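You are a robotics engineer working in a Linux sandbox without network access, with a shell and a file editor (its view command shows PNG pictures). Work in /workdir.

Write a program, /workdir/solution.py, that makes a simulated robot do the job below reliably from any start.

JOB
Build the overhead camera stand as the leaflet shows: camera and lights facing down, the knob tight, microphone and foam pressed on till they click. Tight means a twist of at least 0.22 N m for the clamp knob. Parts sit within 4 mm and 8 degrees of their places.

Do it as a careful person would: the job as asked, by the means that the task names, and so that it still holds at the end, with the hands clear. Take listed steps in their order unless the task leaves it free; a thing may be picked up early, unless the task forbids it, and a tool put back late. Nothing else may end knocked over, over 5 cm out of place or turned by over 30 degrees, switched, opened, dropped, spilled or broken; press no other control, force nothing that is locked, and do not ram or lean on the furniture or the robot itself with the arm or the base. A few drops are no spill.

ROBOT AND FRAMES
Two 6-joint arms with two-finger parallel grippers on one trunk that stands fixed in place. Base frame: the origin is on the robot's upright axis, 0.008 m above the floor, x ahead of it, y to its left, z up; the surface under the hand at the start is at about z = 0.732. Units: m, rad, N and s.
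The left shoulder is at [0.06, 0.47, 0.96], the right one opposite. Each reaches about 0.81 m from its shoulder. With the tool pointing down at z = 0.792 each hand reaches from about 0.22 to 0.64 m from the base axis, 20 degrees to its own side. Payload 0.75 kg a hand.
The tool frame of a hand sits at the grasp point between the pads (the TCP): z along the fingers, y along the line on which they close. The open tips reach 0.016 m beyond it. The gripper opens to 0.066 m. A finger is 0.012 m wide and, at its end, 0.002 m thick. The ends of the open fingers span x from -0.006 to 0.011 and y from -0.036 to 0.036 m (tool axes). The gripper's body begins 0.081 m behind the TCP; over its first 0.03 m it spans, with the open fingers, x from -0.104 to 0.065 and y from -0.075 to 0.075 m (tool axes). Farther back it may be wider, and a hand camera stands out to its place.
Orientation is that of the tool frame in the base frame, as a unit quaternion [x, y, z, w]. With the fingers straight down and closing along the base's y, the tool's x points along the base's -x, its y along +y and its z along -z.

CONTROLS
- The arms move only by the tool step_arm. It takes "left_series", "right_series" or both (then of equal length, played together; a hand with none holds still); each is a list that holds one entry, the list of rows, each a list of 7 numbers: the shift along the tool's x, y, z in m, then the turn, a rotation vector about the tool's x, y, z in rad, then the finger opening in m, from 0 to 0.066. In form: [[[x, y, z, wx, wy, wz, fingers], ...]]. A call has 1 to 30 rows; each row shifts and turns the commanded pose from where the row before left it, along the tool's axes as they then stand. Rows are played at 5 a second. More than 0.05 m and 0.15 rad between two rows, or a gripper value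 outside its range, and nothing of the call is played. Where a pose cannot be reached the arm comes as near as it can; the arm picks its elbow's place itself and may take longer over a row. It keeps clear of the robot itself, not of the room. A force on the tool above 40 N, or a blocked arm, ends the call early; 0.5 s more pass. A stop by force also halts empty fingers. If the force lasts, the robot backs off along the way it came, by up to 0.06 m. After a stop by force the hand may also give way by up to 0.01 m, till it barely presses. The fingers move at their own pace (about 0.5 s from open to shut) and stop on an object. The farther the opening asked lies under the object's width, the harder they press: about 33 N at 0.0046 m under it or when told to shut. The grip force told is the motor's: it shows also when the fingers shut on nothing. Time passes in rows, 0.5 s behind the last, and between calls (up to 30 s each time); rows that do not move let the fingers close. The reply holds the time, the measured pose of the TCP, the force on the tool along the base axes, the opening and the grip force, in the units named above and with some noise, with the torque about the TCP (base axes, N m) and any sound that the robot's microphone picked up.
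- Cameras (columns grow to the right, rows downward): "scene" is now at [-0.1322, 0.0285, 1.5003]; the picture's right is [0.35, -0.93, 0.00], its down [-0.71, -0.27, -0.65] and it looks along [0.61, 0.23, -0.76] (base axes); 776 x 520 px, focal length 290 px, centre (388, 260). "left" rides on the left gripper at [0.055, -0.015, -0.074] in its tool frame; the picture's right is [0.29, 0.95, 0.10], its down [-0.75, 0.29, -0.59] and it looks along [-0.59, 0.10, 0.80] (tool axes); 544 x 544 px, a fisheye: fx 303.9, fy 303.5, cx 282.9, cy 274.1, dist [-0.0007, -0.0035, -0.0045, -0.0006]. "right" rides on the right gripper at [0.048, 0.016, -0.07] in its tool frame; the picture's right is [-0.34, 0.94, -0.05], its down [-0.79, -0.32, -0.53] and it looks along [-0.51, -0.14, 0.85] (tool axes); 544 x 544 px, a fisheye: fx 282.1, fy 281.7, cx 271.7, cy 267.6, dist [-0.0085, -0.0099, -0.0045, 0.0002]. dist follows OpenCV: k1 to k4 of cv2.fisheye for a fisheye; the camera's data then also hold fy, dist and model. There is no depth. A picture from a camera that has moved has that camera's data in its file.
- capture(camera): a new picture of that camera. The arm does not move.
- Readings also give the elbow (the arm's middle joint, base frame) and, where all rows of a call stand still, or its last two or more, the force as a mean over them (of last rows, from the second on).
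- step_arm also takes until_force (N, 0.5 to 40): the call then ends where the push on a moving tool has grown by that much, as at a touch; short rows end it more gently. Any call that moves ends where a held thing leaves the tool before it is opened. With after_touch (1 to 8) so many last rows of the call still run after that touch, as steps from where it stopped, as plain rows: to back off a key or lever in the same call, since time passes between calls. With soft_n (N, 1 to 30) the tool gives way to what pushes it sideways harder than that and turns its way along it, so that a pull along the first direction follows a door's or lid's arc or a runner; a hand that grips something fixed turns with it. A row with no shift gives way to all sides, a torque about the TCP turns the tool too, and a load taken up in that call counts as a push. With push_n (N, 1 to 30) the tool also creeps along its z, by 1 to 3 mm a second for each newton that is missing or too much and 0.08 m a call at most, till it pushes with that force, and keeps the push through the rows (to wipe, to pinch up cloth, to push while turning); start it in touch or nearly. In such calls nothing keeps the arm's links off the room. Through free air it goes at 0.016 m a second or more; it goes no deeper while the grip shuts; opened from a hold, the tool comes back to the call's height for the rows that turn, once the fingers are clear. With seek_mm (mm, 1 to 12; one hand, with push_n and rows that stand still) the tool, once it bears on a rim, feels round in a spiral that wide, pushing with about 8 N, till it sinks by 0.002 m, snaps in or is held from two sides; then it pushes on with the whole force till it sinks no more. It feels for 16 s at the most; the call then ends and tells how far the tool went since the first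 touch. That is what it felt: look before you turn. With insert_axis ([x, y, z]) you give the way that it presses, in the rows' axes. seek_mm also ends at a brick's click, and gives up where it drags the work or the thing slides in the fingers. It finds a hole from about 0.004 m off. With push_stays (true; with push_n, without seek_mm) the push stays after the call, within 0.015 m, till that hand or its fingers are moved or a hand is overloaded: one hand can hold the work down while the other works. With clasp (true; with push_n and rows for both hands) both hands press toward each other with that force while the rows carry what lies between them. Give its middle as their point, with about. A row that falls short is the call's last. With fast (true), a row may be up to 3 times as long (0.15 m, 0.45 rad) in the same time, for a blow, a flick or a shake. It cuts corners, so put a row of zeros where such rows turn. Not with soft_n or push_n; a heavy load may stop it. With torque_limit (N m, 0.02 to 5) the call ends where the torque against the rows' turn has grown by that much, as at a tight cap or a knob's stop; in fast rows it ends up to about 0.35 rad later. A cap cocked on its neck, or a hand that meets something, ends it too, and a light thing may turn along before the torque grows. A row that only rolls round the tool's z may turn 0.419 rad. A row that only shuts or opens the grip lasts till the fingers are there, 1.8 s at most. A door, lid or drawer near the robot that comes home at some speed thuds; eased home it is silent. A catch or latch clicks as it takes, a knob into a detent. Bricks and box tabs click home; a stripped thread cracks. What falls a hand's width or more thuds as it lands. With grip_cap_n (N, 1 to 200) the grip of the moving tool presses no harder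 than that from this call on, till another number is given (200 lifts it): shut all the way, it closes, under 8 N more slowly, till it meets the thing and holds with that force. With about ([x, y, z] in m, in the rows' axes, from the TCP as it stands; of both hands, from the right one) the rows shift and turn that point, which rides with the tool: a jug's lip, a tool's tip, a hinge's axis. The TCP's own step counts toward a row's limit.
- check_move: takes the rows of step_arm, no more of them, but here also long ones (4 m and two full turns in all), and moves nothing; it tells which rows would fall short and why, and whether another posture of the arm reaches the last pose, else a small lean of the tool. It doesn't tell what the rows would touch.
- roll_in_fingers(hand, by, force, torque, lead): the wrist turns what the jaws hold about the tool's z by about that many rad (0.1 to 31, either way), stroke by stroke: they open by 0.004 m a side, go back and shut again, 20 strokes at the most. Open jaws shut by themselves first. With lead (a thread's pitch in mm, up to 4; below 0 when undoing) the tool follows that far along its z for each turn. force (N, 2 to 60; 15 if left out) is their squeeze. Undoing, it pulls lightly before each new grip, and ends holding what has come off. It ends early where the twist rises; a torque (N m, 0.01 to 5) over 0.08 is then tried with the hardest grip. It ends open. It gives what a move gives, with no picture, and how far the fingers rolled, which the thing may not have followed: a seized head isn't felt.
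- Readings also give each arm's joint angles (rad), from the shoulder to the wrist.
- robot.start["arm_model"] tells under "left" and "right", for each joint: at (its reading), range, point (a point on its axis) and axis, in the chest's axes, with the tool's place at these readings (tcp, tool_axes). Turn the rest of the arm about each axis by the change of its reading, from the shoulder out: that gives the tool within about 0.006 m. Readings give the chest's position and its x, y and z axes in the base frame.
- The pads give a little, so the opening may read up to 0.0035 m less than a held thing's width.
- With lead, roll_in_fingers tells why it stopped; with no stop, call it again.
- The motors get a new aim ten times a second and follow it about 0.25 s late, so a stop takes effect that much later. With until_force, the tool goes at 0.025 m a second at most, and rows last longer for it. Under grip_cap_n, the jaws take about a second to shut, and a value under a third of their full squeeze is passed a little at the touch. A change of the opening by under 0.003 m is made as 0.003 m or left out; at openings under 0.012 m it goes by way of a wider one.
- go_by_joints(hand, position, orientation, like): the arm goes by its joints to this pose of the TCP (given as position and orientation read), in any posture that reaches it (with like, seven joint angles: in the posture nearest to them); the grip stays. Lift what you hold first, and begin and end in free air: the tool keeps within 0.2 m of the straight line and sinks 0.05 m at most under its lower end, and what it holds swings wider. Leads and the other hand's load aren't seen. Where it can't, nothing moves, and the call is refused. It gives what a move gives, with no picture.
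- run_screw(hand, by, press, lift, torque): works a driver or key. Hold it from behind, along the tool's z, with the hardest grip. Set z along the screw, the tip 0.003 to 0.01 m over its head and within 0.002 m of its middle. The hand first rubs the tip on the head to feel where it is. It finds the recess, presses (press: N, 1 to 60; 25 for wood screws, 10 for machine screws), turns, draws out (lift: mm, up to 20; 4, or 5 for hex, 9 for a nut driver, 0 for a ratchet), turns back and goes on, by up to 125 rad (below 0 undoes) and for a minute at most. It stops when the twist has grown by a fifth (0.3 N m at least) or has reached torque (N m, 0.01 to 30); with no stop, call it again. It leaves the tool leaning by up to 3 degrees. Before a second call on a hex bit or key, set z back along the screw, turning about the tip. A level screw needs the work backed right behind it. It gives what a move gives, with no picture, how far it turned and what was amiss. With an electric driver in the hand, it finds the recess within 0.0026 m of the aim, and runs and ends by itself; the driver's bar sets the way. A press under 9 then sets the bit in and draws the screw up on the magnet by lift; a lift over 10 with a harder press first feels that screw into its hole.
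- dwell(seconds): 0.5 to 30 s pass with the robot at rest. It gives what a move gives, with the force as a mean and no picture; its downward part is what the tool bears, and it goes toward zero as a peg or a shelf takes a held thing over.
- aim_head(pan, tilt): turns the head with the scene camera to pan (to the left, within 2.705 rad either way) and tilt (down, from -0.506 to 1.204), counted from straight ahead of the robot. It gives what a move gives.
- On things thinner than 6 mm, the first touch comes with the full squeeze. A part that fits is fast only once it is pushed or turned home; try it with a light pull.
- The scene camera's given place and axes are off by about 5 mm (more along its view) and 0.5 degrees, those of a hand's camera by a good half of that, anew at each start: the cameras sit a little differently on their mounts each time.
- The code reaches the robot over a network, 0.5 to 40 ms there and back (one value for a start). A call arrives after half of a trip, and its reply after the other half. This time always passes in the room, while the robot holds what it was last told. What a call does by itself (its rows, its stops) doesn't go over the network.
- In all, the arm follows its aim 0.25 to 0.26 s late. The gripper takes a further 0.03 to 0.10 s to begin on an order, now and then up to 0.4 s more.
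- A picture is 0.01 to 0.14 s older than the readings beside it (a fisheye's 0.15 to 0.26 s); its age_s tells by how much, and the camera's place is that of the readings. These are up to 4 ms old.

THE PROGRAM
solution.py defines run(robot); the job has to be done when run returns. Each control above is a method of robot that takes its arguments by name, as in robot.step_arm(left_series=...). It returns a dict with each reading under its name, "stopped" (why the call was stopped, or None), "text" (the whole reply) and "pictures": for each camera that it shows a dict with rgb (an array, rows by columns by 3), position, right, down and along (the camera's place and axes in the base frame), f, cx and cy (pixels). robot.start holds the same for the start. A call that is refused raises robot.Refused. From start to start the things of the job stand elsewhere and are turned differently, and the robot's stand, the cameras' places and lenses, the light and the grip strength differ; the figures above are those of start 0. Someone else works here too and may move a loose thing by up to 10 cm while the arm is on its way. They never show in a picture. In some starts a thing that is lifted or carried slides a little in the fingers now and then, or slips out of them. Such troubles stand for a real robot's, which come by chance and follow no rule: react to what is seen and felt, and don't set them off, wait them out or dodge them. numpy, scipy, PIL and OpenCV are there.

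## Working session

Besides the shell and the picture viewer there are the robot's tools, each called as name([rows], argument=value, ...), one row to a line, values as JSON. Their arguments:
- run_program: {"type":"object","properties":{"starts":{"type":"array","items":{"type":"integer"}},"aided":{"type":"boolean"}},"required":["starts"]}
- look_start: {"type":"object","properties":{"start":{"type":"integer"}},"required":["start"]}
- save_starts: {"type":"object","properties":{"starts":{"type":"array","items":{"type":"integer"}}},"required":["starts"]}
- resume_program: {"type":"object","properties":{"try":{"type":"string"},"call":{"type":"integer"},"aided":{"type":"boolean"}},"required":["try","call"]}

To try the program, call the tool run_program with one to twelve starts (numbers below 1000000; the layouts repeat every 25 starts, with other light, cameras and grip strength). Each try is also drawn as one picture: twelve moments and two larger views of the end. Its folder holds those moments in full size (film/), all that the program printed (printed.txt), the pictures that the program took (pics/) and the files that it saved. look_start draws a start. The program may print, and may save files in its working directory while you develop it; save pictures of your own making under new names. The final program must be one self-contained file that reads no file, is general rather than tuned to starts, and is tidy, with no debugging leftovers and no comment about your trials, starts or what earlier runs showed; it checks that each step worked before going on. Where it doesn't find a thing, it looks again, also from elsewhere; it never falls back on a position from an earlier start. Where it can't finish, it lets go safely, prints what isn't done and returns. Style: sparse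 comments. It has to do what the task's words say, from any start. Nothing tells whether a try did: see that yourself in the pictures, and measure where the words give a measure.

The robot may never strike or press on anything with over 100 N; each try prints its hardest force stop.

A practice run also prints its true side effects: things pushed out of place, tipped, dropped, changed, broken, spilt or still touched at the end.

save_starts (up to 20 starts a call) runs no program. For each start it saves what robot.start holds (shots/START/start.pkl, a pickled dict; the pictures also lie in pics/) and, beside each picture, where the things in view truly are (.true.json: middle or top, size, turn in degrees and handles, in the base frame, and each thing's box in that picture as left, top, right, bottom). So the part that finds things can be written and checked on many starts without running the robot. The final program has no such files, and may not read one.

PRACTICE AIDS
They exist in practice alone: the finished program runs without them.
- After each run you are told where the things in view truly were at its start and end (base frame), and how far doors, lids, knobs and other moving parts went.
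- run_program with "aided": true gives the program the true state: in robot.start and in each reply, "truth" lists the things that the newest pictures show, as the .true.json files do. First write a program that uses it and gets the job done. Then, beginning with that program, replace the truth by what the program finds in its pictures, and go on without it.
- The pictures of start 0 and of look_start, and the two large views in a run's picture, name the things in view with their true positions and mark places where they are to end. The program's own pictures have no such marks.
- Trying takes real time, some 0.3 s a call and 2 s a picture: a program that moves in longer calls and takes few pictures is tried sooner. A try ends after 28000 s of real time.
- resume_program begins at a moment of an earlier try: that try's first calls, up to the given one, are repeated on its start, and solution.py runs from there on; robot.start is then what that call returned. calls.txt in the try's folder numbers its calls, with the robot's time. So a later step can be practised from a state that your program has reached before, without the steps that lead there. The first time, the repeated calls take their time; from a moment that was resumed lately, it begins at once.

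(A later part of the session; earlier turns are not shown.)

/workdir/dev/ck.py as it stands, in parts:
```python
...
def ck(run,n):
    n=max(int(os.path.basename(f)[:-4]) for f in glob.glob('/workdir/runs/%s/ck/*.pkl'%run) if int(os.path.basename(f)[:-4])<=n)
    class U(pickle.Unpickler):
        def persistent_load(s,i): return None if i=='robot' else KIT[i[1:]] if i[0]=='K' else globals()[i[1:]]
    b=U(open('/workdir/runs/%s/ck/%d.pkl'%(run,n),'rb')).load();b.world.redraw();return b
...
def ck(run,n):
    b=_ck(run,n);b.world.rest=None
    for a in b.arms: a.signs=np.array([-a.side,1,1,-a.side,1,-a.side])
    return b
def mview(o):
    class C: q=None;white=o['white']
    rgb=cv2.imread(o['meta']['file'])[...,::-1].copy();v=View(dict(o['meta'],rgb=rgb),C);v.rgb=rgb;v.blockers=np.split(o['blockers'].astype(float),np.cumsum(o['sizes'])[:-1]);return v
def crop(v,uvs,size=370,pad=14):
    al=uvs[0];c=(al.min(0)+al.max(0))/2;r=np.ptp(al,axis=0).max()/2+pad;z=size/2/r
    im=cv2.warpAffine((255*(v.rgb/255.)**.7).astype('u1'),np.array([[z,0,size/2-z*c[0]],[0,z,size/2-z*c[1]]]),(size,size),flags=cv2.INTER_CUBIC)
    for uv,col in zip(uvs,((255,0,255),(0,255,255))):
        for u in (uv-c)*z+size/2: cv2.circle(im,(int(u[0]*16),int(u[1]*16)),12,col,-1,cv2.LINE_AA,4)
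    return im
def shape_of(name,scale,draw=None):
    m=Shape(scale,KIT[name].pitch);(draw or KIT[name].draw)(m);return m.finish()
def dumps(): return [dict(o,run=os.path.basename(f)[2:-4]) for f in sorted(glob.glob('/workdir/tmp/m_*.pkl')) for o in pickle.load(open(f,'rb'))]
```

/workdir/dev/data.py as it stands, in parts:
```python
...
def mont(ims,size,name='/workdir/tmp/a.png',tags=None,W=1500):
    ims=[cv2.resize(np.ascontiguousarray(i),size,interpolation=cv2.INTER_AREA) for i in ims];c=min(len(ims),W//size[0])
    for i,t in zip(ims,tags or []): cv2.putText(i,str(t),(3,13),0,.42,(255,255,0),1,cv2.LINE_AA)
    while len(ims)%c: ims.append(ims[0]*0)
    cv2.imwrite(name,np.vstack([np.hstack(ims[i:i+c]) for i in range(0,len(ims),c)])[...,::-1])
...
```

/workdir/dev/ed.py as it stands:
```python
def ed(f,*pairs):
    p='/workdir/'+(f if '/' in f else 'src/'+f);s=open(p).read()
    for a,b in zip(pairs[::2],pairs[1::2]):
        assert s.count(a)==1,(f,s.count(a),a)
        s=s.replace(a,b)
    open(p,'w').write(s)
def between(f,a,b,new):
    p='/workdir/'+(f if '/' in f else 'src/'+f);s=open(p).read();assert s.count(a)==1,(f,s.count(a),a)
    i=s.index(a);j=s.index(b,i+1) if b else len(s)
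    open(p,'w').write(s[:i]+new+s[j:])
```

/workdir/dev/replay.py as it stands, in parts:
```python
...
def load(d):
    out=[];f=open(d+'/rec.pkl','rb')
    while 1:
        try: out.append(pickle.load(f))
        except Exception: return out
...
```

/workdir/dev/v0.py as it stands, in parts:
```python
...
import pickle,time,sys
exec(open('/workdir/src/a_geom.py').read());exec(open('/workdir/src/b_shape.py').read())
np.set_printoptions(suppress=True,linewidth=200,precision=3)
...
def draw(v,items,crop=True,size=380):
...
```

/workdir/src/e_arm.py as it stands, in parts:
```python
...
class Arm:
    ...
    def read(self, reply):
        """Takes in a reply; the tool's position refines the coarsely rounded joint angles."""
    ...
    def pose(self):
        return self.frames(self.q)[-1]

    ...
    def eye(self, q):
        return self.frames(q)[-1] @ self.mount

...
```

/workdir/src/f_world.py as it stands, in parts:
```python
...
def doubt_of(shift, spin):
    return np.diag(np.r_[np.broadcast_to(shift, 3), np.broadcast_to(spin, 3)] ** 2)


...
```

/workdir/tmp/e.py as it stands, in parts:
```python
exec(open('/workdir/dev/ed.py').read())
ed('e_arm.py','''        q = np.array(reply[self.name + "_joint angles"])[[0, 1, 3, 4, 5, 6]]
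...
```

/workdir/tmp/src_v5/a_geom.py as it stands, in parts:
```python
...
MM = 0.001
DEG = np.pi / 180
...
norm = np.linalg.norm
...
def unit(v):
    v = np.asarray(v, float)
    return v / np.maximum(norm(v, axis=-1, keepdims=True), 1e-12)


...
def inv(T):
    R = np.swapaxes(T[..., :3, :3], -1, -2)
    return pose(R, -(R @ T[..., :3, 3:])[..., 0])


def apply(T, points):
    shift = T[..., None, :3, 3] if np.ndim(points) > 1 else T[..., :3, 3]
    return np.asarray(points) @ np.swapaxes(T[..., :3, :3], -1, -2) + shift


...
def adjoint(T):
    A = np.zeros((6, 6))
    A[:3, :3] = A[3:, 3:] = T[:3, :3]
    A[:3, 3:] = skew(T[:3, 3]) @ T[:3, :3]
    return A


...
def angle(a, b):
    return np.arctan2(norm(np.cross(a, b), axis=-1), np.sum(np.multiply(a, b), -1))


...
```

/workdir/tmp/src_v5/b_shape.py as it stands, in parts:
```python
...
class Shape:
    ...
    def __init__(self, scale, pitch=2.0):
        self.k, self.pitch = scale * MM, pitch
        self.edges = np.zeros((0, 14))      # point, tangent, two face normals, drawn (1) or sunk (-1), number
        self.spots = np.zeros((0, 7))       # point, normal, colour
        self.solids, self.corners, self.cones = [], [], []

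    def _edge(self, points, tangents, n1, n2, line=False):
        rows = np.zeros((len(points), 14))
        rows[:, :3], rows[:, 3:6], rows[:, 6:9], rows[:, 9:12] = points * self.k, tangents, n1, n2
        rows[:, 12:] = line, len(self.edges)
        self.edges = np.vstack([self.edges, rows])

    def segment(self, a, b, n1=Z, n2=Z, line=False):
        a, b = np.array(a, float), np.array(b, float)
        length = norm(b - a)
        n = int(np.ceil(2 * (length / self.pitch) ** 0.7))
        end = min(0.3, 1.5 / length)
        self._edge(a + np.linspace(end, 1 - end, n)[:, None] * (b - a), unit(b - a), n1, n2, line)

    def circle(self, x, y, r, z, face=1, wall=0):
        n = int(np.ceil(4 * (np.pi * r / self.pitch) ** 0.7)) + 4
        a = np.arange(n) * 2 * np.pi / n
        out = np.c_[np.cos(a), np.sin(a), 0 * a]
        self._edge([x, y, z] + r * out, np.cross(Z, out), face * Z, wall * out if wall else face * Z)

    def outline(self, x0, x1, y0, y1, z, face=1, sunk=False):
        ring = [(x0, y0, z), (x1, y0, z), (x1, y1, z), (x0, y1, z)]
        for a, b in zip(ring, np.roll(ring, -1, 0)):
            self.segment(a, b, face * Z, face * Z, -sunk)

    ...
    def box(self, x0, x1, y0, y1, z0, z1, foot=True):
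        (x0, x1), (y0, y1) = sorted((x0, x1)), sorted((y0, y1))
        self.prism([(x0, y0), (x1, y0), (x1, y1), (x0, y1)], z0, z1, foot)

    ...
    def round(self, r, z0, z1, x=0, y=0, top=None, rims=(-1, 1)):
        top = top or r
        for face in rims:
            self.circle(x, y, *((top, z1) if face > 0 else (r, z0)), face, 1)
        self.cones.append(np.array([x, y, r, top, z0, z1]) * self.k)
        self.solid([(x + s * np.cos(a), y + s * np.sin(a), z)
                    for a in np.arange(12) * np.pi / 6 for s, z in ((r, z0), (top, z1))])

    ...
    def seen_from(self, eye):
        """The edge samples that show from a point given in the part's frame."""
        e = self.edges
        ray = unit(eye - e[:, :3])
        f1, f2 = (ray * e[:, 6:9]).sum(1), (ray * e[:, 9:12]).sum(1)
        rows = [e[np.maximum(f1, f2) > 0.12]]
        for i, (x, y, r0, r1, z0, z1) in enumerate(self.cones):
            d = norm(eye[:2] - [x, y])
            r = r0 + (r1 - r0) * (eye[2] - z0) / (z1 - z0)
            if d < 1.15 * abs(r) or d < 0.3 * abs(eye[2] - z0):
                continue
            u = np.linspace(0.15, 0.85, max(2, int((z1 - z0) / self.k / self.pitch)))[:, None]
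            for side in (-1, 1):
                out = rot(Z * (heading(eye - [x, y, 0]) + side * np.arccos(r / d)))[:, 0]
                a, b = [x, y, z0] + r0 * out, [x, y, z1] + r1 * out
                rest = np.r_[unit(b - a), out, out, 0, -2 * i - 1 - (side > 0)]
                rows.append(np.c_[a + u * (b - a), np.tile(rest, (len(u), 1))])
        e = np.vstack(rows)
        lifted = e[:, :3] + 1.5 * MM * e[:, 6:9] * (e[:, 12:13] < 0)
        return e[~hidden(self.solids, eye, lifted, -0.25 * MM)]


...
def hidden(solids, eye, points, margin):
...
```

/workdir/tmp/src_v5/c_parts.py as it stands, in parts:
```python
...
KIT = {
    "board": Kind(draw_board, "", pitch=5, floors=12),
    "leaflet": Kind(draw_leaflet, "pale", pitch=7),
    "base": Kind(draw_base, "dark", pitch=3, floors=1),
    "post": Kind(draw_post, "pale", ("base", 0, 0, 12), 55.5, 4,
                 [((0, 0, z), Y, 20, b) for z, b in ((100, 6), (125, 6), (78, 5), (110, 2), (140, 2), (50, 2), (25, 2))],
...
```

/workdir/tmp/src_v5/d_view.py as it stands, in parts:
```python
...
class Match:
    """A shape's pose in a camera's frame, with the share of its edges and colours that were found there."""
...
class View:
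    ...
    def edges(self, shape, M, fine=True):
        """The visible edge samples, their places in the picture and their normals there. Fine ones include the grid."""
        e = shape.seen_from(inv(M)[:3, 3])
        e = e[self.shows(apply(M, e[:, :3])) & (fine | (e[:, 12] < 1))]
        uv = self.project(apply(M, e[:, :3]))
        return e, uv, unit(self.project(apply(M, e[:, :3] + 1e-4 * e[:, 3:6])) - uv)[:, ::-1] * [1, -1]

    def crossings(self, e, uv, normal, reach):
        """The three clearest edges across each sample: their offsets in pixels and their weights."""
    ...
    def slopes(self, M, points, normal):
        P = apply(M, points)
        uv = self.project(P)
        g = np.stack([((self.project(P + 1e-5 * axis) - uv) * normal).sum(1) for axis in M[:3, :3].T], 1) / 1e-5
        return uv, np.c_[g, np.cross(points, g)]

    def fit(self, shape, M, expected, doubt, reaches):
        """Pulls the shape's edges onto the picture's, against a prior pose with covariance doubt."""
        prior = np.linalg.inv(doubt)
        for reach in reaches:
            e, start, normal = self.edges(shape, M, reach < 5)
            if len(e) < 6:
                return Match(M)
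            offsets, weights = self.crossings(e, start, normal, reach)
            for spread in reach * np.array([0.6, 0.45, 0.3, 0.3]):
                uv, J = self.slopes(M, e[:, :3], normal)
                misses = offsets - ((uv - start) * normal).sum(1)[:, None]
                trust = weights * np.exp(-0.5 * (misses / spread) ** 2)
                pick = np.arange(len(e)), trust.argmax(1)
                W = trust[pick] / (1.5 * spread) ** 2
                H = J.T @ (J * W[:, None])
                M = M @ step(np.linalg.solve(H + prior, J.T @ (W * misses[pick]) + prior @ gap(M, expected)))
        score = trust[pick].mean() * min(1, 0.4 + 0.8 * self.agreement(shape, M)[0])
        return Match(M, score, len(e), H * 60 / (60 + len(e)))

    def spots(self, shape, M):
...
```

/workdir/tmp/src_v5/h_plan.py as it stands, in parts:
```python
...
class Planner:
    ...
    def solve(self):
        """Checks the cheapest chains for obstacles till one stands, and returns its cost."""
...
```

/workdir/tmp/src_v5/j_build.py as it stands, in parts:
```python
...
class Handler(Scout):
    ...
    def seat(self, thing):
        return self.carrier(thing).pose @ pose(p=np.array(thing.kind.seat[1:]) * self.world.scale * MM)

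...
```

```bash
cd /workdir && cat dev/data.py | head -20; cat > dev/e9.py <<'EOF'
exec(open('/workdir/dev/ed.py').read())
ed('b_shape.py',
'''        self.k, self.pitch = scale * MM, pitch
        self.edges = np.zeros((0, 14))      # point, tangent, two face normals, drawn (1) or sunk (-1), number
''','''        self.k, self.pitch, self.fillet = scale * MM, pitch, 0
        self.edges = np.zeros((0, 14))      # point, tangent, two face normals, drawn (1) or sunk (-1), fillet
''',
"rows[:, 12:] = line, len(self.edges)","rows[:, 12:] = line, self.fillet * self.k",
"end = min(0.3, 1.5 / length)","end = min(0.3, (1.5 + 0.6 * self.fillet) / length)",
'''        e = self.edges
        ray = unit(eye - e[:, :3])
        f1, f2 = (ray * e[:, 6:9]).sum(1), (ray * e[:, 9:12]).sum(1)
        rows = [e[np.maximum(f1, f2) > 0.12]]
''','''        e = self.edges.copy()
        ray, n1, n2 = unit(eye - e[:, :3]), e[:, 6:9], e[:, 9:12]
        f1, f2, flat = ((a * b).sum(1, keepdims=True) for a, b in ((ray, n1), (ray, n2), (n1, n2)))
        crest = unit(np.where(f1 * f2 < 0, n1 * abs(f2) + n2 * abs(f1), n1 + n2))
        e[:, :3] += e[:, 13:] * (crest - (n1 + n2) / (1 + flat))
        rows = [e[np.maximum(f1, f2)[:, 0] > 0.12]]
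''',
"rest = np.r_[unit(b - a), out, out, 0, -2 * i - 1 - (side > 0)]\n                rows.append(np.c_[a + u * (b - a), np.tile(rest, (len(u), 1))])",
"rows.append(np.c_[a + u * (b - a), np.tile(np.r_[unit(b - a), out, out, 0, 0], (len(u), 1))])",
"for i, (x, y, r0, r1, z0, z1) in enumerate(self.cones):","for x, y, r0, r1, z0, z1 in self.cones:")
EOF
python3 dev/e9.py; grep -n "13\]" src/*.py | head
cat > dev/an28.py <<'EOF'
exec(open('/workdir/dev/ck.py').read())
D=dumps()
import collections
c=collections.Counter((o['name'],o['parent'] if o['parent'] not in('left','right') else 'own' if o['parent']==o['meta']['cam'] else 'other') for o in D if o['score']>0.45)
for k in sorted(c,key=str): print(k,c[k],end='; ')
import json
for s in (0,1):
  for t in json.load(open(glob.glob('/workdir/shots/%d/pics/*scene*.true.json'%s)[0])) if True else []:
    print(t)
  break
EOF
python3 dev/an28.py
```

```text
exec(open('/workdir/dev/lib.py').read())
NAMES={'stand base':'base','post':'post','lamp yoke':'yoke','spacer block':'spacer','boom':'boom','washer':'washer','counterweight':'weight','camera':'camera','puck light':'first light','spare battery':'battery','clamp knob':'knob','microphone':'microphone','foam windshield':'foam'}
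STARTS=[1,7,10,11,14,22,23,24,30,34]
def raw(st): return pickle.load(open('/workdir/runs/016_start%d/views.pkl'%st,'rb'))
def mont(ims,size,name='/workdir/tmp/a.png',tags=None,W=1500):
    ims=[cv2.resize(np.ascontiguousarray(i),size,interpolation=cv2.INTER_AREA) for i in ims];c=min(len(ims),W//size[0])
    for i,t in zip(ims,tags or []): cv2.putText(i,str(t),(3,13),0,.42,(255,255,0),1,cv2.LINE_AA)
    while len(ims)%c: ims.append(ims[0]*0)
    cv2.imwrite(name,np.vstack([np.hstack(ims[i:i+c]) for i in range(0,len(ims),c)])[...,::-1])
class FakeRobot:
    def __init__(s,st): s.start=pickle.load(open('/workdir/runs/016_start%d/rec.pkl'%st,'rb'))[2]
def setup(st):
    d=raw(st);r=FakeRobot(st);arms={n:Arm(r,n,k) for n,k in(('left',1),('right',-1))}
    T={n:Thing(n,KIT[n]) for n in KIT};w=World(r,list(arms.values()),list(T.values()));w.scale=d['scale'];w.redraw()
    for n,a in arms.items(): a.__dict__.update(d['arms'][n]);a.q=a.home
    w.P[:49,:49]=d['P'][:49,:49];w.put(T['base'],d['base'],doubt_of(.001,.003));w.table_height=d['base'][2,3]-.008
    V=[]
    for v in d['views']:
        a=arms[v['arm']];a.q=v['q'];a.width=v['width'];x=View(v['picture'],a);x.tag={'puck':'first light','puck2':'second light'}.get(v['tag'],v['tag']);x.rgb=v['picture']['rgb'];V.append(x);a.q=a.home
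    tr={}
src/b_shape.py:114:        lifted = e[:, :3] + 1.5 * MM * e[:, 6:9] * (e[:, 12:13] < 0)
src/d_view.py:97:        change = np.where(e[:, 12:13] > 0, ridge, norm(profile[:, 3:-1] - profile[:, 1:-3], axis=2))
('base', None) 1447; ('battery', 'base') 193; ('battery', 'other') 52; ('battery', 'own') 187; ('battery', None) 81; ('boom', 'other') 16; ('boom', 'own') 68; ('boom', 'post') 908; ('boom', None) 107; ('camera', 'boom') 144; ('camera', 'other') 2; ('camera', 'own') 31; ('camera', None) 113; ('first light', 'other') 3; ('first light', 'own') 56; ('first light', 'yoke') 173; ('first light', None) 67; ('foam', 'microphone') 28; ('foam', 'other') 1; ('foam', 'own') 16; ('foam', None) 71; ('knob', 'other') 10; ('knob', 'own') 34; ('knob', 'post') 589; ('knob', None) 57; ('microphone', 'boom') 40; ('microphone', 'other') 4; ('microphone', 'own') 16; ('microphone', None) 67; ('post', 'base') 882; ('post', 'other') 11; ('post', 'own') 54; ('post', None) 65; ('second light', 'other') 2; ('second light', 'own') 27; ('second light', 'yoke') 172; ('second light', None) 57; ('spacer', 'other') 17; ('spacer', 'own') 61; ('spacer', 'post') 719; ('spacer', None) 52; ('washer', 'other') 26; ('washer', 'own') 95; ('washer', 'post') 362; ('washer', None) 51; ('weight', 'boom') 170; ('weight', 'other') 7; ('weight', 'own') 29; ('weight', None) 84; ('yoke', 'other') 16; ('yoke', 'own') 64; ('yoke', 'post') 1071; ('yoke', None) 61; time_s
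things
```

```bash
cd /workdir && cat > dev/pf.py <<'EOF'
exec(open('/workdir/dev/ck.py').read())
D=dumps();rng=np.random.default_rng(0)
def cat(o): return 'loose' if o['parent'] is None else 'seated' if o['parent'] not in('left','right') else 'own' if o['parent']==o['meta']['cam'] else 'other'
def pick(names,per=4,far=0.2,least=.5):
    out=[]
    for k,g in itertools.groupby(sorted([o for o in D if o['name'] in names and o['score']>least and norm(o['M'][:3,3])<far and o['count']>50],key=lambda o:(o['run'],cat(o))),lambda o:(o['run'],cat(o))):
        g=list(g);out+=[g[i] for i in rng.permutation(len(g))[:per]]
    for o in out:
        if 'v' not in o: o['v']=mview(o);o['v'].agreement=lambda *a:[1.]
    return out
def pfit(name,draw,p0,free,O,its=5,sig=1.5):
    p=dict(p0);Ms=[o['M'] for o in O]
    for it in range(its):
        H=np.eye(len(free))/sig**2;g=H@np.array([p0[k]-p[k] for k in free]);sc=[];shapes={}
        for i,o in enumerate(O):
            v=o['v'];s=round(o['scale'],4)
            if s not in shapes: shapes[s]=[shape_of(name,s,lambda m:draw(m,**dict(p,**({k:p[k]+.02} if k else {})))) for k in [None]+free]
            S=shapes[s];A=adjoint(pose(p=S[0].middle));dbt=A@doubt_of(3*MM,.04)@A.T
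            m=v.fit(S[0],Ms[i],o['M'],dbt,(3,2,2));Ms[i]=M=m.M;sc.append(m.score)
            if m.count<20: continue
            e,uv,n=v.edges(S[0],M);off,w=v.crossings(e,uv,n,3);tr=w*np.exp(-.5*(off/1.1)**2);k=np.arange(len(e)),tr.argmax(1);W=tr[k]*30/len(e);r=off[k]
            J=v.slopes(M,e[:,:3],n)[1];K=[]
            for S1 in S[1:]:
                e1=S1.seen_from(inv(M)[:3,3]);d=e1[None,:,:3]-e[:,None,:3];j=(norm(d,axis=2)+MM*norm(e1[None,:,3:12]-e[:,None,3:12],axis=2)).argmin(1);d=d[np.arange(len(e)),j];d[norm(d,axis=1)>.1*MM]=0
                K.append((J[:,:3]*d).sum(1)/.02)
            if not free: continue
            K=np.array(K).T;JW=J.T*W;KW=K.T*W;B=np.linalg.inv(JW@J+np.linalg.inv(dbt))
            H+=KW@K-KW@J@B@JW@K;g+=KW@r-KW@J@B@JW@r
        if free:
            d=np.linalg.solve(H,g)
            for k,x in zip(free,d): p[k]+=1.5*x if it<its-1 else x
        print(it,'score %.3f'%np.mean(sc),{k:round(float(p[k]),2) for k in free})
        if not free: break
    return p,Ms
def seatstat(name,draw,O):
    R=[]
    for o in O:
        if cat(o)!='seated': continue
        S=shape_of(name,o['scale'],draw);A=adjoint(pose(p=S.middle));seat=o['carrier']@pose(p=np.array(KIT[o['name']].seat[1:])*o['scale']*MM)
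        m=o['v'].fit(S,o['M'],o['M'],A@doubt_of(8*MM,.005)@A.T,(3,2,2,2));c=apply(seat,S.middle*Z);d=apply(m.M,S.middle*Z)-c;dep=d@unit(c)
        R.append([100*dep/norm(c),*((d-dep*unit(c))@seat[:3,:3]/MM),m.score])
    R=np.array(R);print(' seated n',len(R),'depth%, lateral xyz, score: med',np.median(R,0),'sd',R.std(0))
def show(name,draw,O,Ms,idx,size=300):
    ims=[]
    for i in idx:
        o=O[i];ims.append(crop(o['v'],[o['v'].edges(shape_of(name,o['scale'],draw),Ms[i])[1]],size))
    mont(ims,(size,size))
EOF
cat > dev/an29.py <<'EOF'
exec(open('/workdir/dev/pf.py').read())
def dr(m,a,b,z0,z1,r,la,lb,lz):
    m.fillet=r;m.box(-a,a,-b,b,z0,z1);m.fillet=0;m.outline(-la,la,-lb,lb,lz)
O=pick(['battery']);print(len(O))
old=dict(a=25,b=16,z0=.5,z1=17.6,r=0,la=10.3,lb=4.75,lz=17.8)
pfit('battery',dr,old,[],O);seatstat('battery',lambda m:dr(m,**old),O)
for r in (1,2.5):
    p,Ms=pfit('battery',dr,dict(old,r=r,z0=0,z1=18,lz=18.2),'b z1 r la lb lz'.split(),O);seatstat('battery',lambda m:dr(m,**p),O)
show('battery',lambda m:dr(m,**p),O,Ms,range(0,len(O),len(O)//14)[:15])
EOF
python3 dev/an29.py; python3 -c "
import json,glob
d=json.load(open(sorted(glob.glob('/workdir/shots/0/pics/*scene*.true.json'))[0]))
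for t in d['things']: print(t.get('name'),t.get('size'))"
```

```text
71
0 score 0.696 {}
 seated n 5 depth%, lateral xyz, score: med [ 1.48 -0.22  0.41  0.71  0.74] sd [0.84 0.49 0.54 0.57 0.06]
0 score 0.804 {'b': 15.92, 'z1': 17.87, 'r': 1.1, 'la': 10.18, 'lb': 4.68, 'lz': 18.13}
1 score 0.813 {'b': 15.96, 'z1': 17.95, 'r': 1.47, 'la': 10.18, 'lb': 4.68, 'lz': 18.14}
2 score 0.816 {'b': 15.92, 'z1': 18.12, 'r': 1.75, 'la': 10.16, 'lb': 4.69, 'lz': 18.23}
3 score 0.759 {'b': 15.92, 'z1': 18.1, 'r': 1.7, 'la': 10.17, 'lb': 4.69, 'lz': 18.2}
4 score 0.773 {'b': 15.92, 'z1': 18.09, 'r': 1.69, 'la': 10.17, 'lb': 4.69, 'lz': 18.19}
 seated n 5 depth%, lateral xyz, score: med [ 0.26 -0.12  0.53  0.56  0.9 ] sd [0.97 0.48 0.5  0.46 0.16]
0 score 0.751 {'b': 16.06, 'z1': 18.47, 'r': 2.37, 'la': 10.2, 'lb': 4.71, 'lz': 18.41}
1 score 0.756 {'b': 16.05, 'z1': 18.55, 'r': 2.36, 'la': 10.19, 'lb': 4.7, 'lz': 18.52}
2 score 0.755 {'b': 16.04, 'z1': 18.6, 'r': 2.31, 'la': 10.18, 'lb': 4.7, 'lz': 18.58}
3 score 0.756 {'b': 16.04, 'z1': 18.64, 'r': 2.32, 'la': 10.19, 'lb': 4.7, 'lz': 18.62}
4 score 0.755 {'b': 16.04, 'z1': 18.65, 'r': 2.29, 'la': 10.19, 'lb': 4.7, 'lz': 18.63}
 seated n 5 depth%, lateral xyz, score: med [ 0.88 -0.02  0.53  0.23  0.9 ] sd [0.76 0.51 0.44 0.43 0.17]
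stand base [0.195, 0.176, 0.066]
post [0.02, 0.02, 0.218]
lamp yoke [0.199, 0.108, 0.021]
spacer block [0.027, 0.027, 0.014]
boom [0.064, 0.189, 0.031]
washer [0.023, 0.023, 0.003]
counterweight [0.037, 0.037, 0.018]
camera [0.057, 0.039, 0.03]
puck light [0.039, 0.039, 0.027]
puck light [0.039, 0.039, 0.027]
spare battery [0.049, 0.031, 0.018]
clamp knob [0.033, 0.033, 0.02]
microphone [0.018, 0.018, 0.038]
foam windshield [0.023, 0.023, 0.024]
painting t-shirt NoneTraceback (most recent call last):
  File "/workdir/dev/an29.py", line 9, in <module>
    show('battery',lambda m:dr(m,**p),O,Ms,range(0,len(O),len(O)//14)[:15])
    ~~~~^^^^^^^^^^^^^^^^^^^^^^^^^^^^^^^^^^^^^^^^^^^^^^^^^^^^^^^^^^^^^^^^^^^
  File "<string>", line 46, in show
  File "<string>", line 34, in crop
    return umr_minimum(a, axis, None, out, keepdims, initial, where)
ValueError: zero-size array to reduction operation minimum which has no identity
```

```bash
cd /workdir && cat > dev/e9.py <<'EOF'
exec(open('/workdir/dev/ed.py').read())
between('b_shape.py','''        e = self.edges.copy()
''','        for x, y, r0, r1','''        rows = [self.edges]
''')
ed('b_shape.py','''        lifted = e[:, :3] + 1.5 * MM * e[:, 6:9] * (e[:, 12:13] < 0)
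        return e[~hidden(self.solids, eye, lifted, -0.25 * MM)]
''','''        ray, n1, n2 = unit(eye - e[:, :3]), e[:, 6:9], e[:, 9:12]
        f1, f2, flat = ((a * b).sum(1, keepdims=True) for a, b in ((ray, n1), (ray, n2), (n1, n2)))
        shows = (np.maximum(f1, f2)[:, 0] > 0.12) | (np.arange(len(e)) >= len(self.edges))
        shows[shows] = ~hidden(self.solids, eye, (e[:, :3] + 1.5 * MM * n1 * (e[:, 12:13] < 0))[shows], -0.25 * MM)
        crest = unit(np.where(f1 * f2 < 0, n1 * abs(f2) + n2 * abs(f1), n1 + n2))
        e[:, :3] += e[:, 13:] * (crest - (n1 + n2) / (1 + flat))
        return e[shows]
''')
EOF
python3 dev/e9.py; sed -i 's/far=0.2,/far=0.26,/' dev/pf.py; python3 dev/an29.py
```

```text
80
0 score 0.715 {}
 seated n 8 depth%, lateral xyz, score: med [ 1.54 -0.32  0.28  0.5   0.74] sd [0.77 0.41 0.53 0.5  0.08]
0 score 0.728 {'b': 16.04, 'z1': 17.92, 'r': 1.27, 'la': 10.17, 'lb': 4.66, 'lz': 18.3}
1 score 0.747 {'b': 16.07, 'z1': 17.84, 'r': 1.38, 'la': 10.16, 'lb': 4.67, 'lz': 18.27}
2 score 0.755 {'b': 16.08, 'z1': 17.77, 'r': 1.39, 'la': 10.16, 'lb': 4.67, 'lz': 18.21}
3 score 0.759 {'b': 16.09, 'z1': 17.75, 'r': 1.45, 'la': 10.15, 'lb': 4.66, 'lz': 18.21}
4 score 0.758 {'b': 16.09, 'z1': 17.74, 'r': 1.47, 'la': 10.15, 'lb': 4.66, 'lz': 18.19}
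 seated n 8 depth%, lateral xyz, score: med [ 0.34 -0.32  0.42  0.44  0.8 ] sd [0.65 0.4  0.5  0.47 0.1 ]
0 score 0.732 {'b': 16.06, 'z1': 17.82, 'r': 2.11, 'la': 10.06, 'lb': 4.59, 'lz': 18.04}
1 score 0.754 {'b': 16.09, 'z1': 17.73, 'r': 1.88, 'la': 10.15, 'lb': 4.66, 'lz': 18.05}
2 score 0.752 {'b': 16.09, 'z1': 17.66, 'r': 1.68, 'la': 10.14, 'lb': 4.65, 'lz': 18.05}
3 score 0.752 {'b': 16.09, 'z1': 17.59, 'r': 1.52, 'la': 10.15, 'lb': 4.66, 'lz': 18.02}
4 score 0.751 {'b': 16.09, 'z1': 17.57, 'r': 1.45, 'la': 10.16, 'lb': 4.66, 'lz': 18.03}
 seated n 8 depth%, lateral xyz, score: med [ 0.29 -0.31  0.42  0.5   0.81] sd [0.68 0.4  0.51 0.5  0.1 ]
```

View /workdir/tmp/a.png

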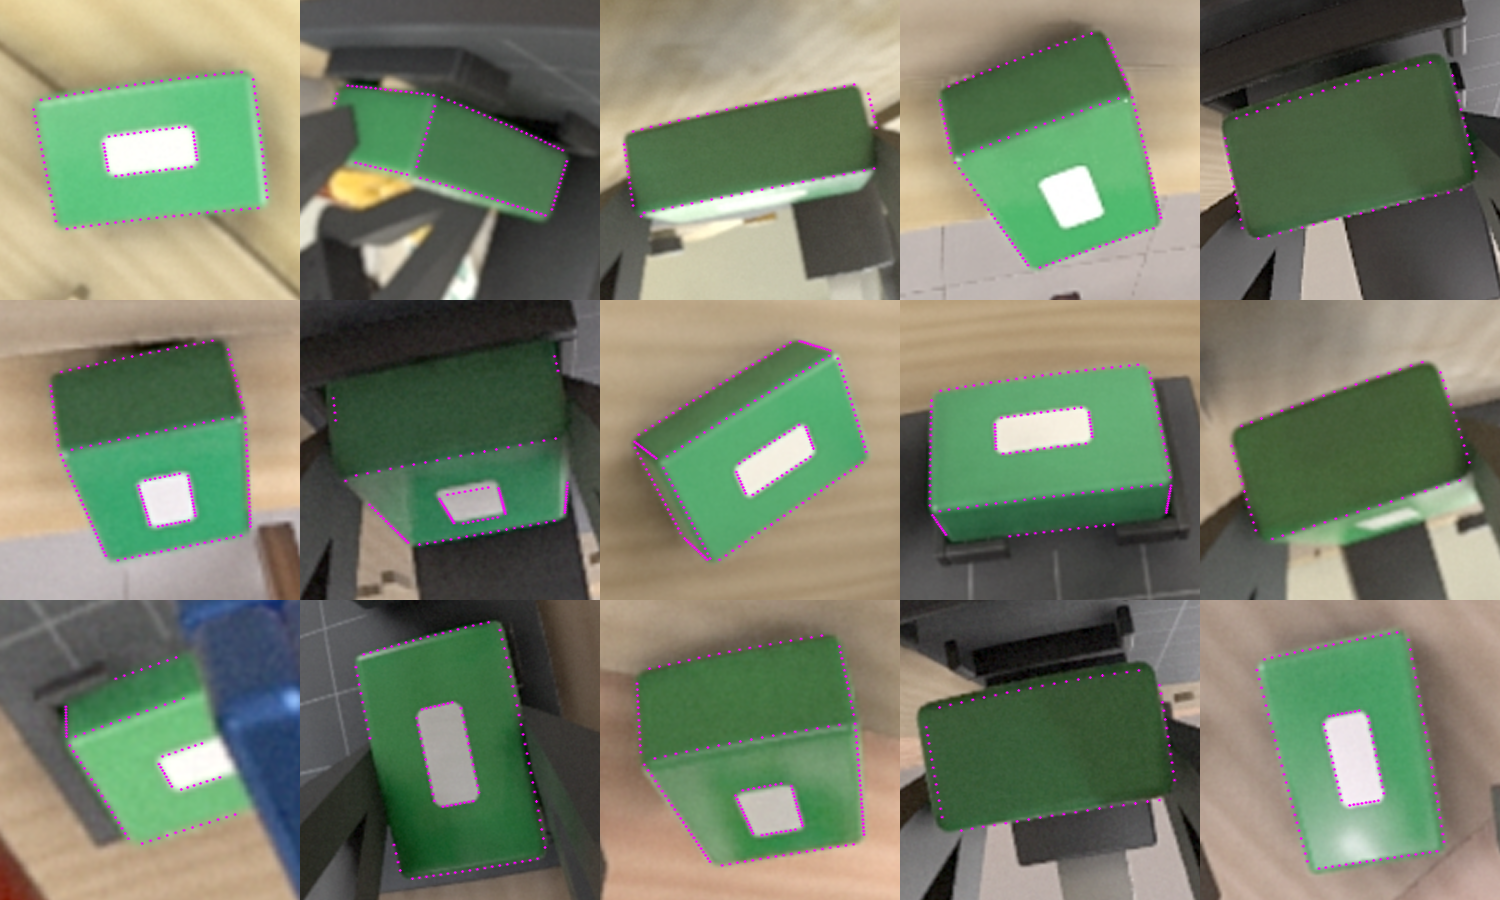

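```bash
cd /workdir && cat > dev/an30.py <<'EOF'
exec(open('/workdir/dev/pf.py').read())
def go(name,names,dr,old,new,free,per=4,out='a'):
    O=pick(names,per);print('==',name,len(O))
    pfit(name,dr,old,[],O);seatstat(name,lambda m:dr(m,**old),O)
    p,Ms=pfit(name,dr,dict(old,**new),free.split(),O,4);seatstat(name,lambda m:dr(m,**p),O)
    near=[i for i in range(len(O)) if norm(O[i]['M'][:3,3])<0.17]
    show(name,lambda m:dr(m,**p),O,Ms,near[::max(1,len(near)//10)][:10]);os.replace('/workdir/tmp/a.png','/workdir/tmp/f_%s.png'%name.split()[-1])
def camera(m,a,b,z0,z1,r,lr,lx,lf,x0,x1,sy,sz,bx,by,br,bz):
    m.fillet=r;m.box(-a,a,-b,b,z0,z1);m.fillet=lf;m.round(lr,0,z0,x=lx,rims=(-1,));m.fillet=0;m.outline(x0,x1,-sy,sy,sz);m.circle(bx,by,br,bz)
def puck(m,R,z0,z1,r,lr,lz,lf,br,bz):
    m.fillet=r;m.round(R,z0,z1);m.fillet=lf;m.round(lr,lz,z0,rims=(-1,));m.fillet=0;m.circle(0,0,br,bz)
def ring(m,R,h,r,b):
    m.fillet=r;m.round(R,0,h);m.fillet=0;m.circle(0,0,b,0,-1);m.circle(0,0,b,h)
def hub(m,a,z0,z1,r,b):
    m.fillet=r;m.box(-a,a,-a,a,z0,z1);m.fillet=0;m.outline(-b,b,-b,b,z0,-1);m.outline(-b,b,-b,b,z1)
w=sys.argv[1:]
if 'camera' in w: go('camera',['camera'],camera,dict(a=28.7,b=19.9,z0=8.2,z1=30.5,r=0,lr=11.7,lx=12.2,lf=0,x0=-25.4,x1=15.6,sy=16.2,sz=31,bx=22,by=9.1,br=3.1,bz=31),dict(a=29,b=20,r=1.5,lf=.5,z1=30.5),'b z0 r lr lx lf x0 x1 sy sz bx by br bz')
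if 'puck' in w: go('first light',['first light','second light'],puck,dict(R=20,z0=9.6,z1=27.3,r=0,lr=14.8,lz=.3,lf=0,br=5.1,bz=28),dict(r=1.5,lf=.5),'z0 r lr lz lf br bz',5)
if 'weight' in w: go('weight',['weight'],ring,dict(R=19,h=18,r=0,b=4.5),dict(r=1),'h r b')
if 'washer' in w: go('washer',['washer'],ring,dict(R=12,h=3,r=0,b=4.3),dict(r=.3),'h r b')
if 'spacer' in w: go('spacer',['spacer'],hub,dict(a=13.95,z0=.3,z1=13.7,r=0,b=6.15),dict(a=14,z0=0,z1=14,r=1),'z1 r b')
EOF
(python3 dev/an30.py camera weight > tmp/o1.txt 2>&1 & python3 dev/an30.py puck spacer washer > tmp/o2.txt 2>&1; wait); cat tmp/o1.txt tmp/o2.txt
```

```text
== camera 74
0 score 0.682 {}
 seated n 20 depth%, lateral xyz, score: med [ 0.83 -0.19 -0.23  0.33  0.65] sd [0.66 0.35 0.41 0.24 0.08]
0 score 0.717 {'b': 20.03, 'z0': 8.02, 'r': 1.28, 'lr': 11.78, 'lx': 11.94, 'lf': 0.82, 'x0': -25.12, 'x1': 16.16, 'sy': 16.13, 'sz': 31.45, 'bx': 22.22, 'by': 8.96, 'br': 3.23, 'bz': 31.4}
1 score 0.755 {'b': 20.06, 'z0': 8.07, 'r': 1.26, 'lr': 11.55, 'lx': 11.91, 'lf': 0.95, 'x0': -25.08, 'x1': 16.19, 'sy': 16.13, 'sz': 31.58, 'bx': 22.37, 'by': 8.92, 'br': 3.18, 'bz': 31.52}
2 score 0.759 {'b': 20.06, 'z0': 8.19, 'r': 1.15, 'lr': 11.36, 'lx': 11.81, 'lf': 1.12, 'x0': -25.07, 'x1': 16.22, 'sy': 16.13, 'sz': 31.67, 'bx': 22.36, 'by': 8.93, 'br': 3.19, 'bz': 31.61}
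3 score 0.757 {'b': 20.06, 'z0': 8.25, 'r': 1.09, 'lr': 11.3, 'lx': 11.77, 'lf': 1.31, 'x0': -25.06, 'x1': 16.22, 'sy': 16.13, 'sz': 31.72, 'bx': 22.37, 'by': 8.93, 'br': 3.19, 'bz': 31.66}
 seated n 20 depth%, lateral xyz, score: med [ 0.57 -0.07 -0.23 -0.1   0.66] sd [0.76 0.31 0.4  0.23 0.08]
== weight 78
0 score 0.821 {}
 seated n 20 depth%, lateral xyz, score: med [ 0.84  0.11 -0.16 -0.14  0.79] sd [0.53 0.25 0.24 0.17 0.04]
0 score 0.767 {'h': 17.98, 'r': -0.25, 'b': 4.51}
1 score 0.824 {'h': 18.04, 'r': -0.37, 'b': 4.53}
2 score 0.824 {'h': 18.03, 'r': -0.37, 'b': 4.52}
3 score 0.824 {'h': 18.03, 'r': -0.37, 'b': 4.52}
 seated n 20 depth%, lateral xyz, score: med [ 1.35  0.11 -0.18 -0.19  0.8 ] sd [0.55 0.25 0.24 0.18 0.04]
== first light 99
0 score 0.690 {}
 seated n 25 depth%, lateral xyz, score: med [ 1.38 -0.07  0.06 -0.15  0.66] sd [1.06 0.43 0.28 0.28 0.06]
0 score 0.707 {'z0': 9.33, 'r': 1.02, 'lr': 14.97, 'lz': 0.1, 'lf': 1.2, 'br': 5.12, 'bz': 28.33}
1 score 0.731 {'z0': 9.35, 'r': 0.76, 'lr': 15.01, 'lz': 0.14, 'lf': 1.15, 'br': 5.14, 'bz': 28.41}
2 score 0.731 {'z0': 9.33, 'r': 0.67, 'lr': 15.01, 'lz': 0.2, 'lf': 0.99, 'br': 5.14, 'bz': 28.43}
3 score 0.731 {'z0': 9.32, 'r': 0.65, 'lr': 15.0, 'lz': 0.2, 'lf': 0.96, 'br': 5.14, 'bz': 28.43}
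 seated n 25 depth%, lateral xyz, score: med [ 0.77 -0.07  0.11 -0.2   0.71] sd [0.76 0.39 0.3  0.26 0.07]
== washer 71
0 score 0.772 {}
 seated n 9 depth%, lateral xyz, score: med [-0.25  0.15 -0.49 -0.01  0.68] sd [0.69 0.24 0.44 0.23 0.07]
0 score 0.760 {'h': 2.76, 'r': -0.07, 'b': 4.14}
1 score 0.786 {'h': 2.75, 'r': -0.07, 'b': 4.18}
2 score 0.786 {'h': 2.77, 'r': -0.08, 'b': 4.17}
3 score 0.789 {'h': 2.75, 'r': -0.09, 'b': 4.18}
 seated n 9 depth%, lateral xyz, score: med [-0.51  0.09 -0.46  0.14  0.7 ] sd [0.76 0.28 0.46 0.23 0.08]
== spacer 109
0 score 0.759 {}
 seated n 32 depth%, lateral xyz, score: med [0.08 0.02 0.07 0.12 0.77] sd [1.24 0.66 0.57 0.68 0.13]
0 score 0.771 {'z1': 14.03, 'r': 0.66, 'b': 6.14}
1 score 0.777 {'z1': 13.99, 'r': 0.53, 'b': 6.17}
2 score 0.777 {'z1': 13.98, 'r': 0.48, 'b': 6.17}
3 score 0.777 {'z1': 13.98, 'r': 0.47, 'b': 6.17}
 seated n 32 depth%, lateral xyz, score: med [0.13 0.03 0.07 0.07 0.78] sd [1.05 0.73 0.46 0.77 0.13]
```

```bash
cd /workdir && python3 -c "
import cv2,numpy as np
cv2.imwrite('tmp/a.png',np.vstack([cv2.imread('tmp/f_%s.png'%n) for n in ('camera','light')]))"
```

```text
(no output)
```

View /workdir/tmp/a.png

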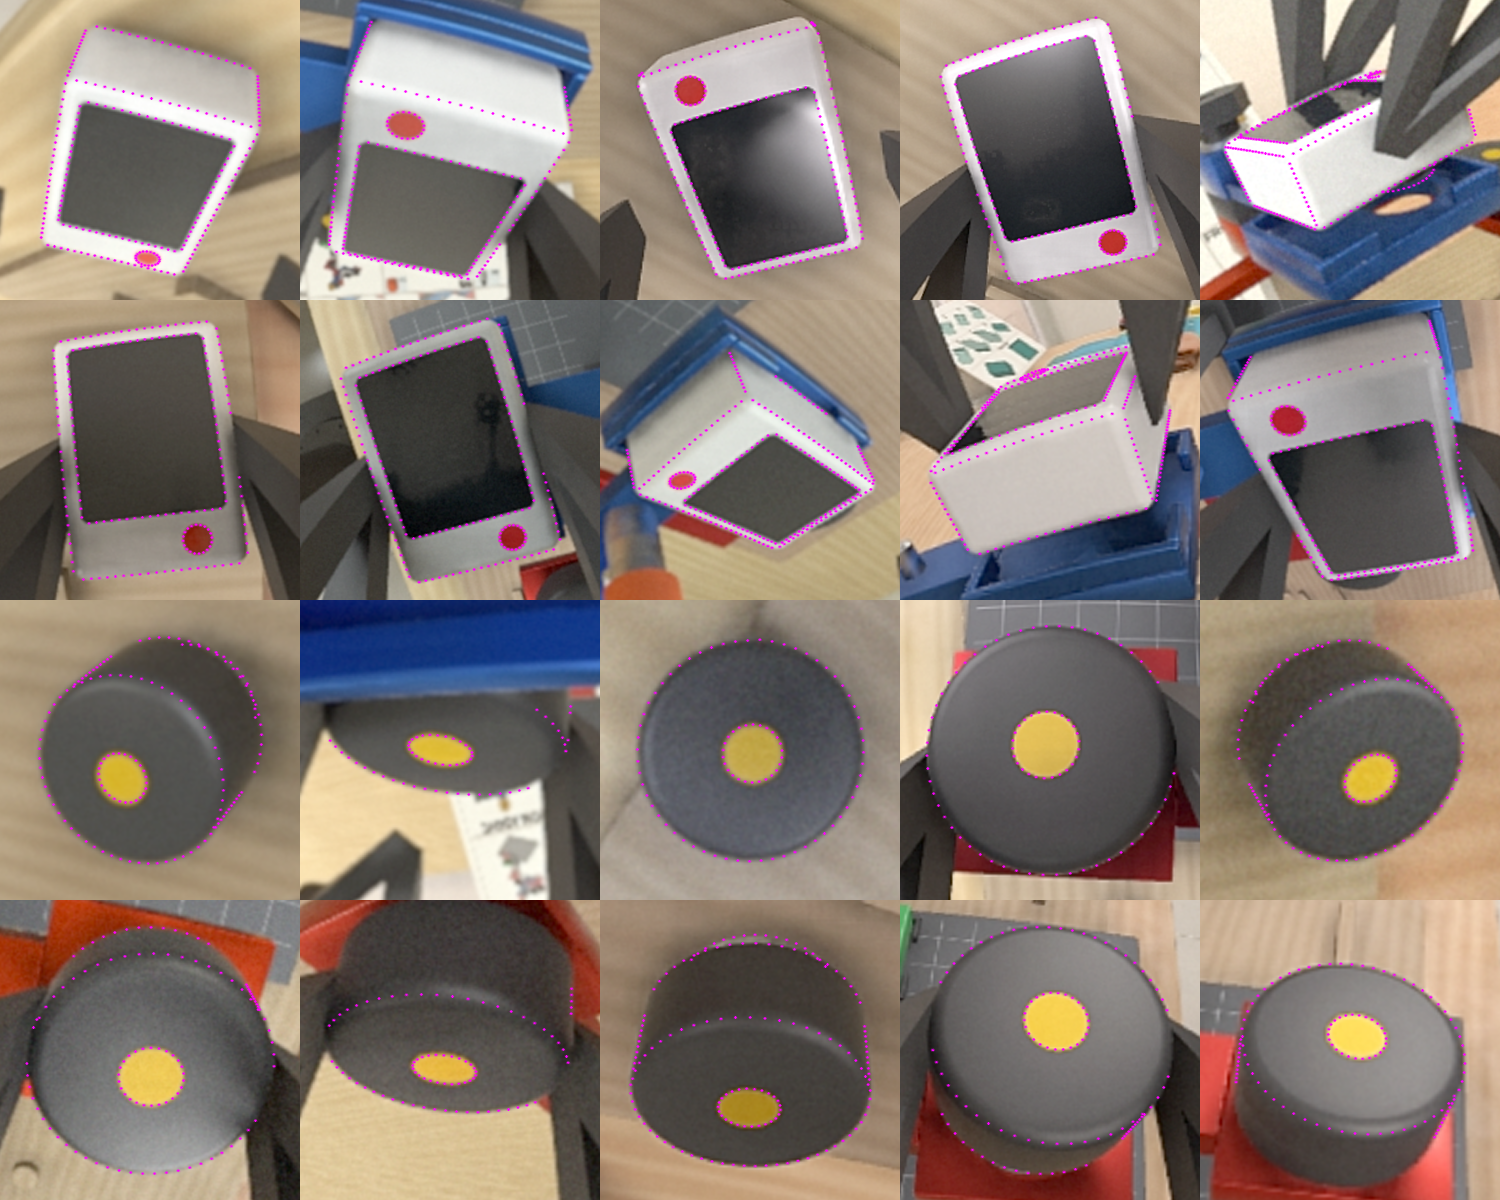

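```bash
cd /workdir && cat > dev/e9.py <<'EOF'
exec(open('/workdir/dev/ed.py').read())
ed('b_shape.py','''(1 + flat))
''','''(1 + flat))
        e[:, 13:] *= f1 * f2 > 0
''','''"""The edge samples that show from a point given in the part's frame."""''','''"""The edge samples that show from a point given in the part's frame; only creases keep their fillet."""''')
ed('d_view.py','W = trust[pick] / (1.5 * spread) ** 2','W = trust[pick] / (1.5 * spread) ** 2 / (1 + (e[:, 13] / MM) ** 2)',
'''        return Match(M, score, len(e), H * 60 / (60 + len(e)))
''','''        H *= 60 / (60 + len(e))
        depth_doubt = np.r_[shape.middle - inv(M)[:3, 3], 0, 0, 0] * 0.3 * MM / shape.radius
        pull = H @ depth_doubt
        return Match(M, score, len(e), H - np.outer(pull, pull) / (1 + pull @ depth_doubt))
''')
ed('dev/pf.py','W=tr[k]*30/len(e)','W=tr[k]*30/len(e)/(1+(e[:,13]/MM)**2)')
EOF
python3 dev/e9.py; cat >> dev/pf.py <<'EOF'
def tiltstat(name,draw,O):
    R=[]
    for o in O:
        if cat(o) not in('seated','loose') or norm(o['M'][:3,3])>.2: continue
        S=shape_of(name,o['scale'],draw);A=adjoint(pose(p=S.middle))
        up=o['carrier'][:3,2] if o['carrier'] is not None and abs(o['carrier'][:3,2]@o['eye'][2,:3])>.999 else o['eye'][2,:3]
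        if angle(up,o['M'][:3,2])>.1: continue
        m=o['v'].fit(S,o['M'],o['M'],A@doubt_of(8*MM,.1)@A.T,(4,3,2,2,2));R.append(angle(up,m.M[:3,2])/DEG)
    print(' tilt n',len(R),np.percentile(R,[50,80,95]))
_ss=seatstat
def seatstat(*a): _ss(*a);tiltstat(*a)
EOF
sed -i 's/per=4,out/per=8,out/; s/,5)$/,10)/; s/r=1.5,lf=.5/r=2,lf=1/' dev/an30.py; sed -i "s/pick(\['battery'\])/pick(['battery'],8)/; s/for r in (1,2.5)/for r in (1.7,)/" dev/an29.py
(python3 dev/an30.py camera > tmp/o1.txt 2>&1 & (python3 dev/an30.py puck; python3 dev/an29.py) > tmp/o2.txt 2>&1; wait); cat tmp/o1.txt tmp/o2.txt
```

```text
== camera 126
0 score 0.682 {}
 seated n 40 depth%, lateral xyz, score: med [ 0.76 -0.12 -0.27  0.33  0.66] sd [0.64 0.38 0.37 0.27 0.08]
 tilt n 37 [1.15 1.64 4.64]
0 score 0.701 {'b': 20.04, 'z0': 7.44, 'r': 2.05, 'lr': 11.47, 'lx': 12.1, 'lf': 0.56, 'x0': -25.0, 'x1': 16.21, 'sy': 16.08, 'sz': 31.09, 'bx': 22.27, 'by': 8.89, 'br': 3.2, 'bz': 31.01}
1 score 0.754 {'b': 20.05, 'z0': 7.16, 'r': 2.13, 'lr': 11.23, 'lx': 12.12, 'lf': 1.49, 'x0': -25.02, 'x1': 16.22, 'sy': 16.1, 'sz': 30.99, 'bx': 22.39, 'by': 8.89, 'br': 3.16, 'bz': 30.93}
2 score 0.757 {'b': 20.04, 'z0': 7.08, 'r': 2.16, 'lr': 10.75, 'lx': 12.42, 'lf': 1.7, 'x0': -25.02, 'x1': 16.23, 'sy': 16.1, 'sz': 30.94, 'bx': 22.37, 'by': 8.89, 'br': 3.17, 'bz': 30.88}
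3 score 0.758 {'b': 20.04, 'z0': 7.05, 'r': 2.18, 'lr': 10.76, 'lx': 12.44, 'lf': 2.07, 'x0': -25.02, 'x1': 16.23, 'sy': 16.1, 'sz': 30.92, 'bx': 22.37, 'by': 8.89, 'br': 3.17, 'bz': 30.86}
 seated n 40 depth%, lateral xyz, score: med [-0.09 -0.24 -0.16  0.38  0.66] sd [0.5  0.38 0.37 0.31 0.08]
 tilt n 37 [0.73 1.26 1.93]
== first light 183
0 score 0.686 {}
 seated n 50 depth%, lateral xyz, score: med [ 1.31 -0.01  0.06 -0.11  0.66] sd [1.27 0.42 0.29 0.29 0.07]
 tilt n 71 [2.68 3.92 4.89]
0 score 0.703 {'z0': 8.8, 'r': 1.62, 'lr': 15.06, 'lz': -0.15, 'lf': 1.67, 'br': 5.1, 'bz': 28.32}
1 score 0.742 {'z0': 8.97, 'r': 1.43, 'lr': 15.09, 'lz': -0.11, 'lf': 1.74, 'br': 5.09, 'bz': 28.43}
2 score 0.742 {'z0': 9.2, 'r': 1.24, 'lr': 15.09, 'lz': 0.03, 'lf': 1.66, 'br': 5.08, 'bz': 28.56}
3 score 0.743 {'z0': 9.39, 'r': 1.09, 'lr': 15.1, 'lz': 0.15, 'lf': 1.58, 'br': 5.09, 'bz': 28.67}
 seated n 50 depth%, lateral xyz, score: med [ 0.34  0.    0.08 -0.19  0.72] sd [0.71 0.35 0.3  0.21 0.07]
 tilt n 71 [1.33 2.03 2.9 ]
138
0 score 0.711 {}
 seated n 8 depth%, lateral xyz, score: med [ 1.54 -0.32  0.28  0.5   0.74] sd [0.77 0.41 0.53 0.5  0.08]
 tilt n 29 [0.99 2.41 3.74]
0 score 0.738 {'b': 16.03, 'z1': 17.99, 'r': 1.97, 'la': 10.08, 'lb': 4.63, 'lz': 18.22}
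1 score 0.753 {'b': 16.04, 'z1': 17.99, 'r': 2.11, 'la': 10.13, 'lb': 4.66, 'lz': 18.22}
2 score 0.754 {'b': 16.05, 'z1': 18.01, 'r': 2.19, 'la': 10.1, 'lb': 4.64, 'lz': 18.22}
3 score 0.754 {'b': 16.04, 'z1': 17.99, 'r': 2.17, 'la': 10.11, 'lb': 4.65, 'lz': 18.2}
4 score 0.753 {'b': 16.05, 'z1': 18.01, 'r': 2.22, 'la': 10.1, 'lb': 4.65, 'lz': 18.21}
 seated n 8 depth%, lateral xyz, score: med [-0.42 -0.34  0.47  0.42  0.8 ] sd [0.55 0.4  0.48 0.39 0.1 ]
 tilt n 29 [0.77 1.46 3.13]
```

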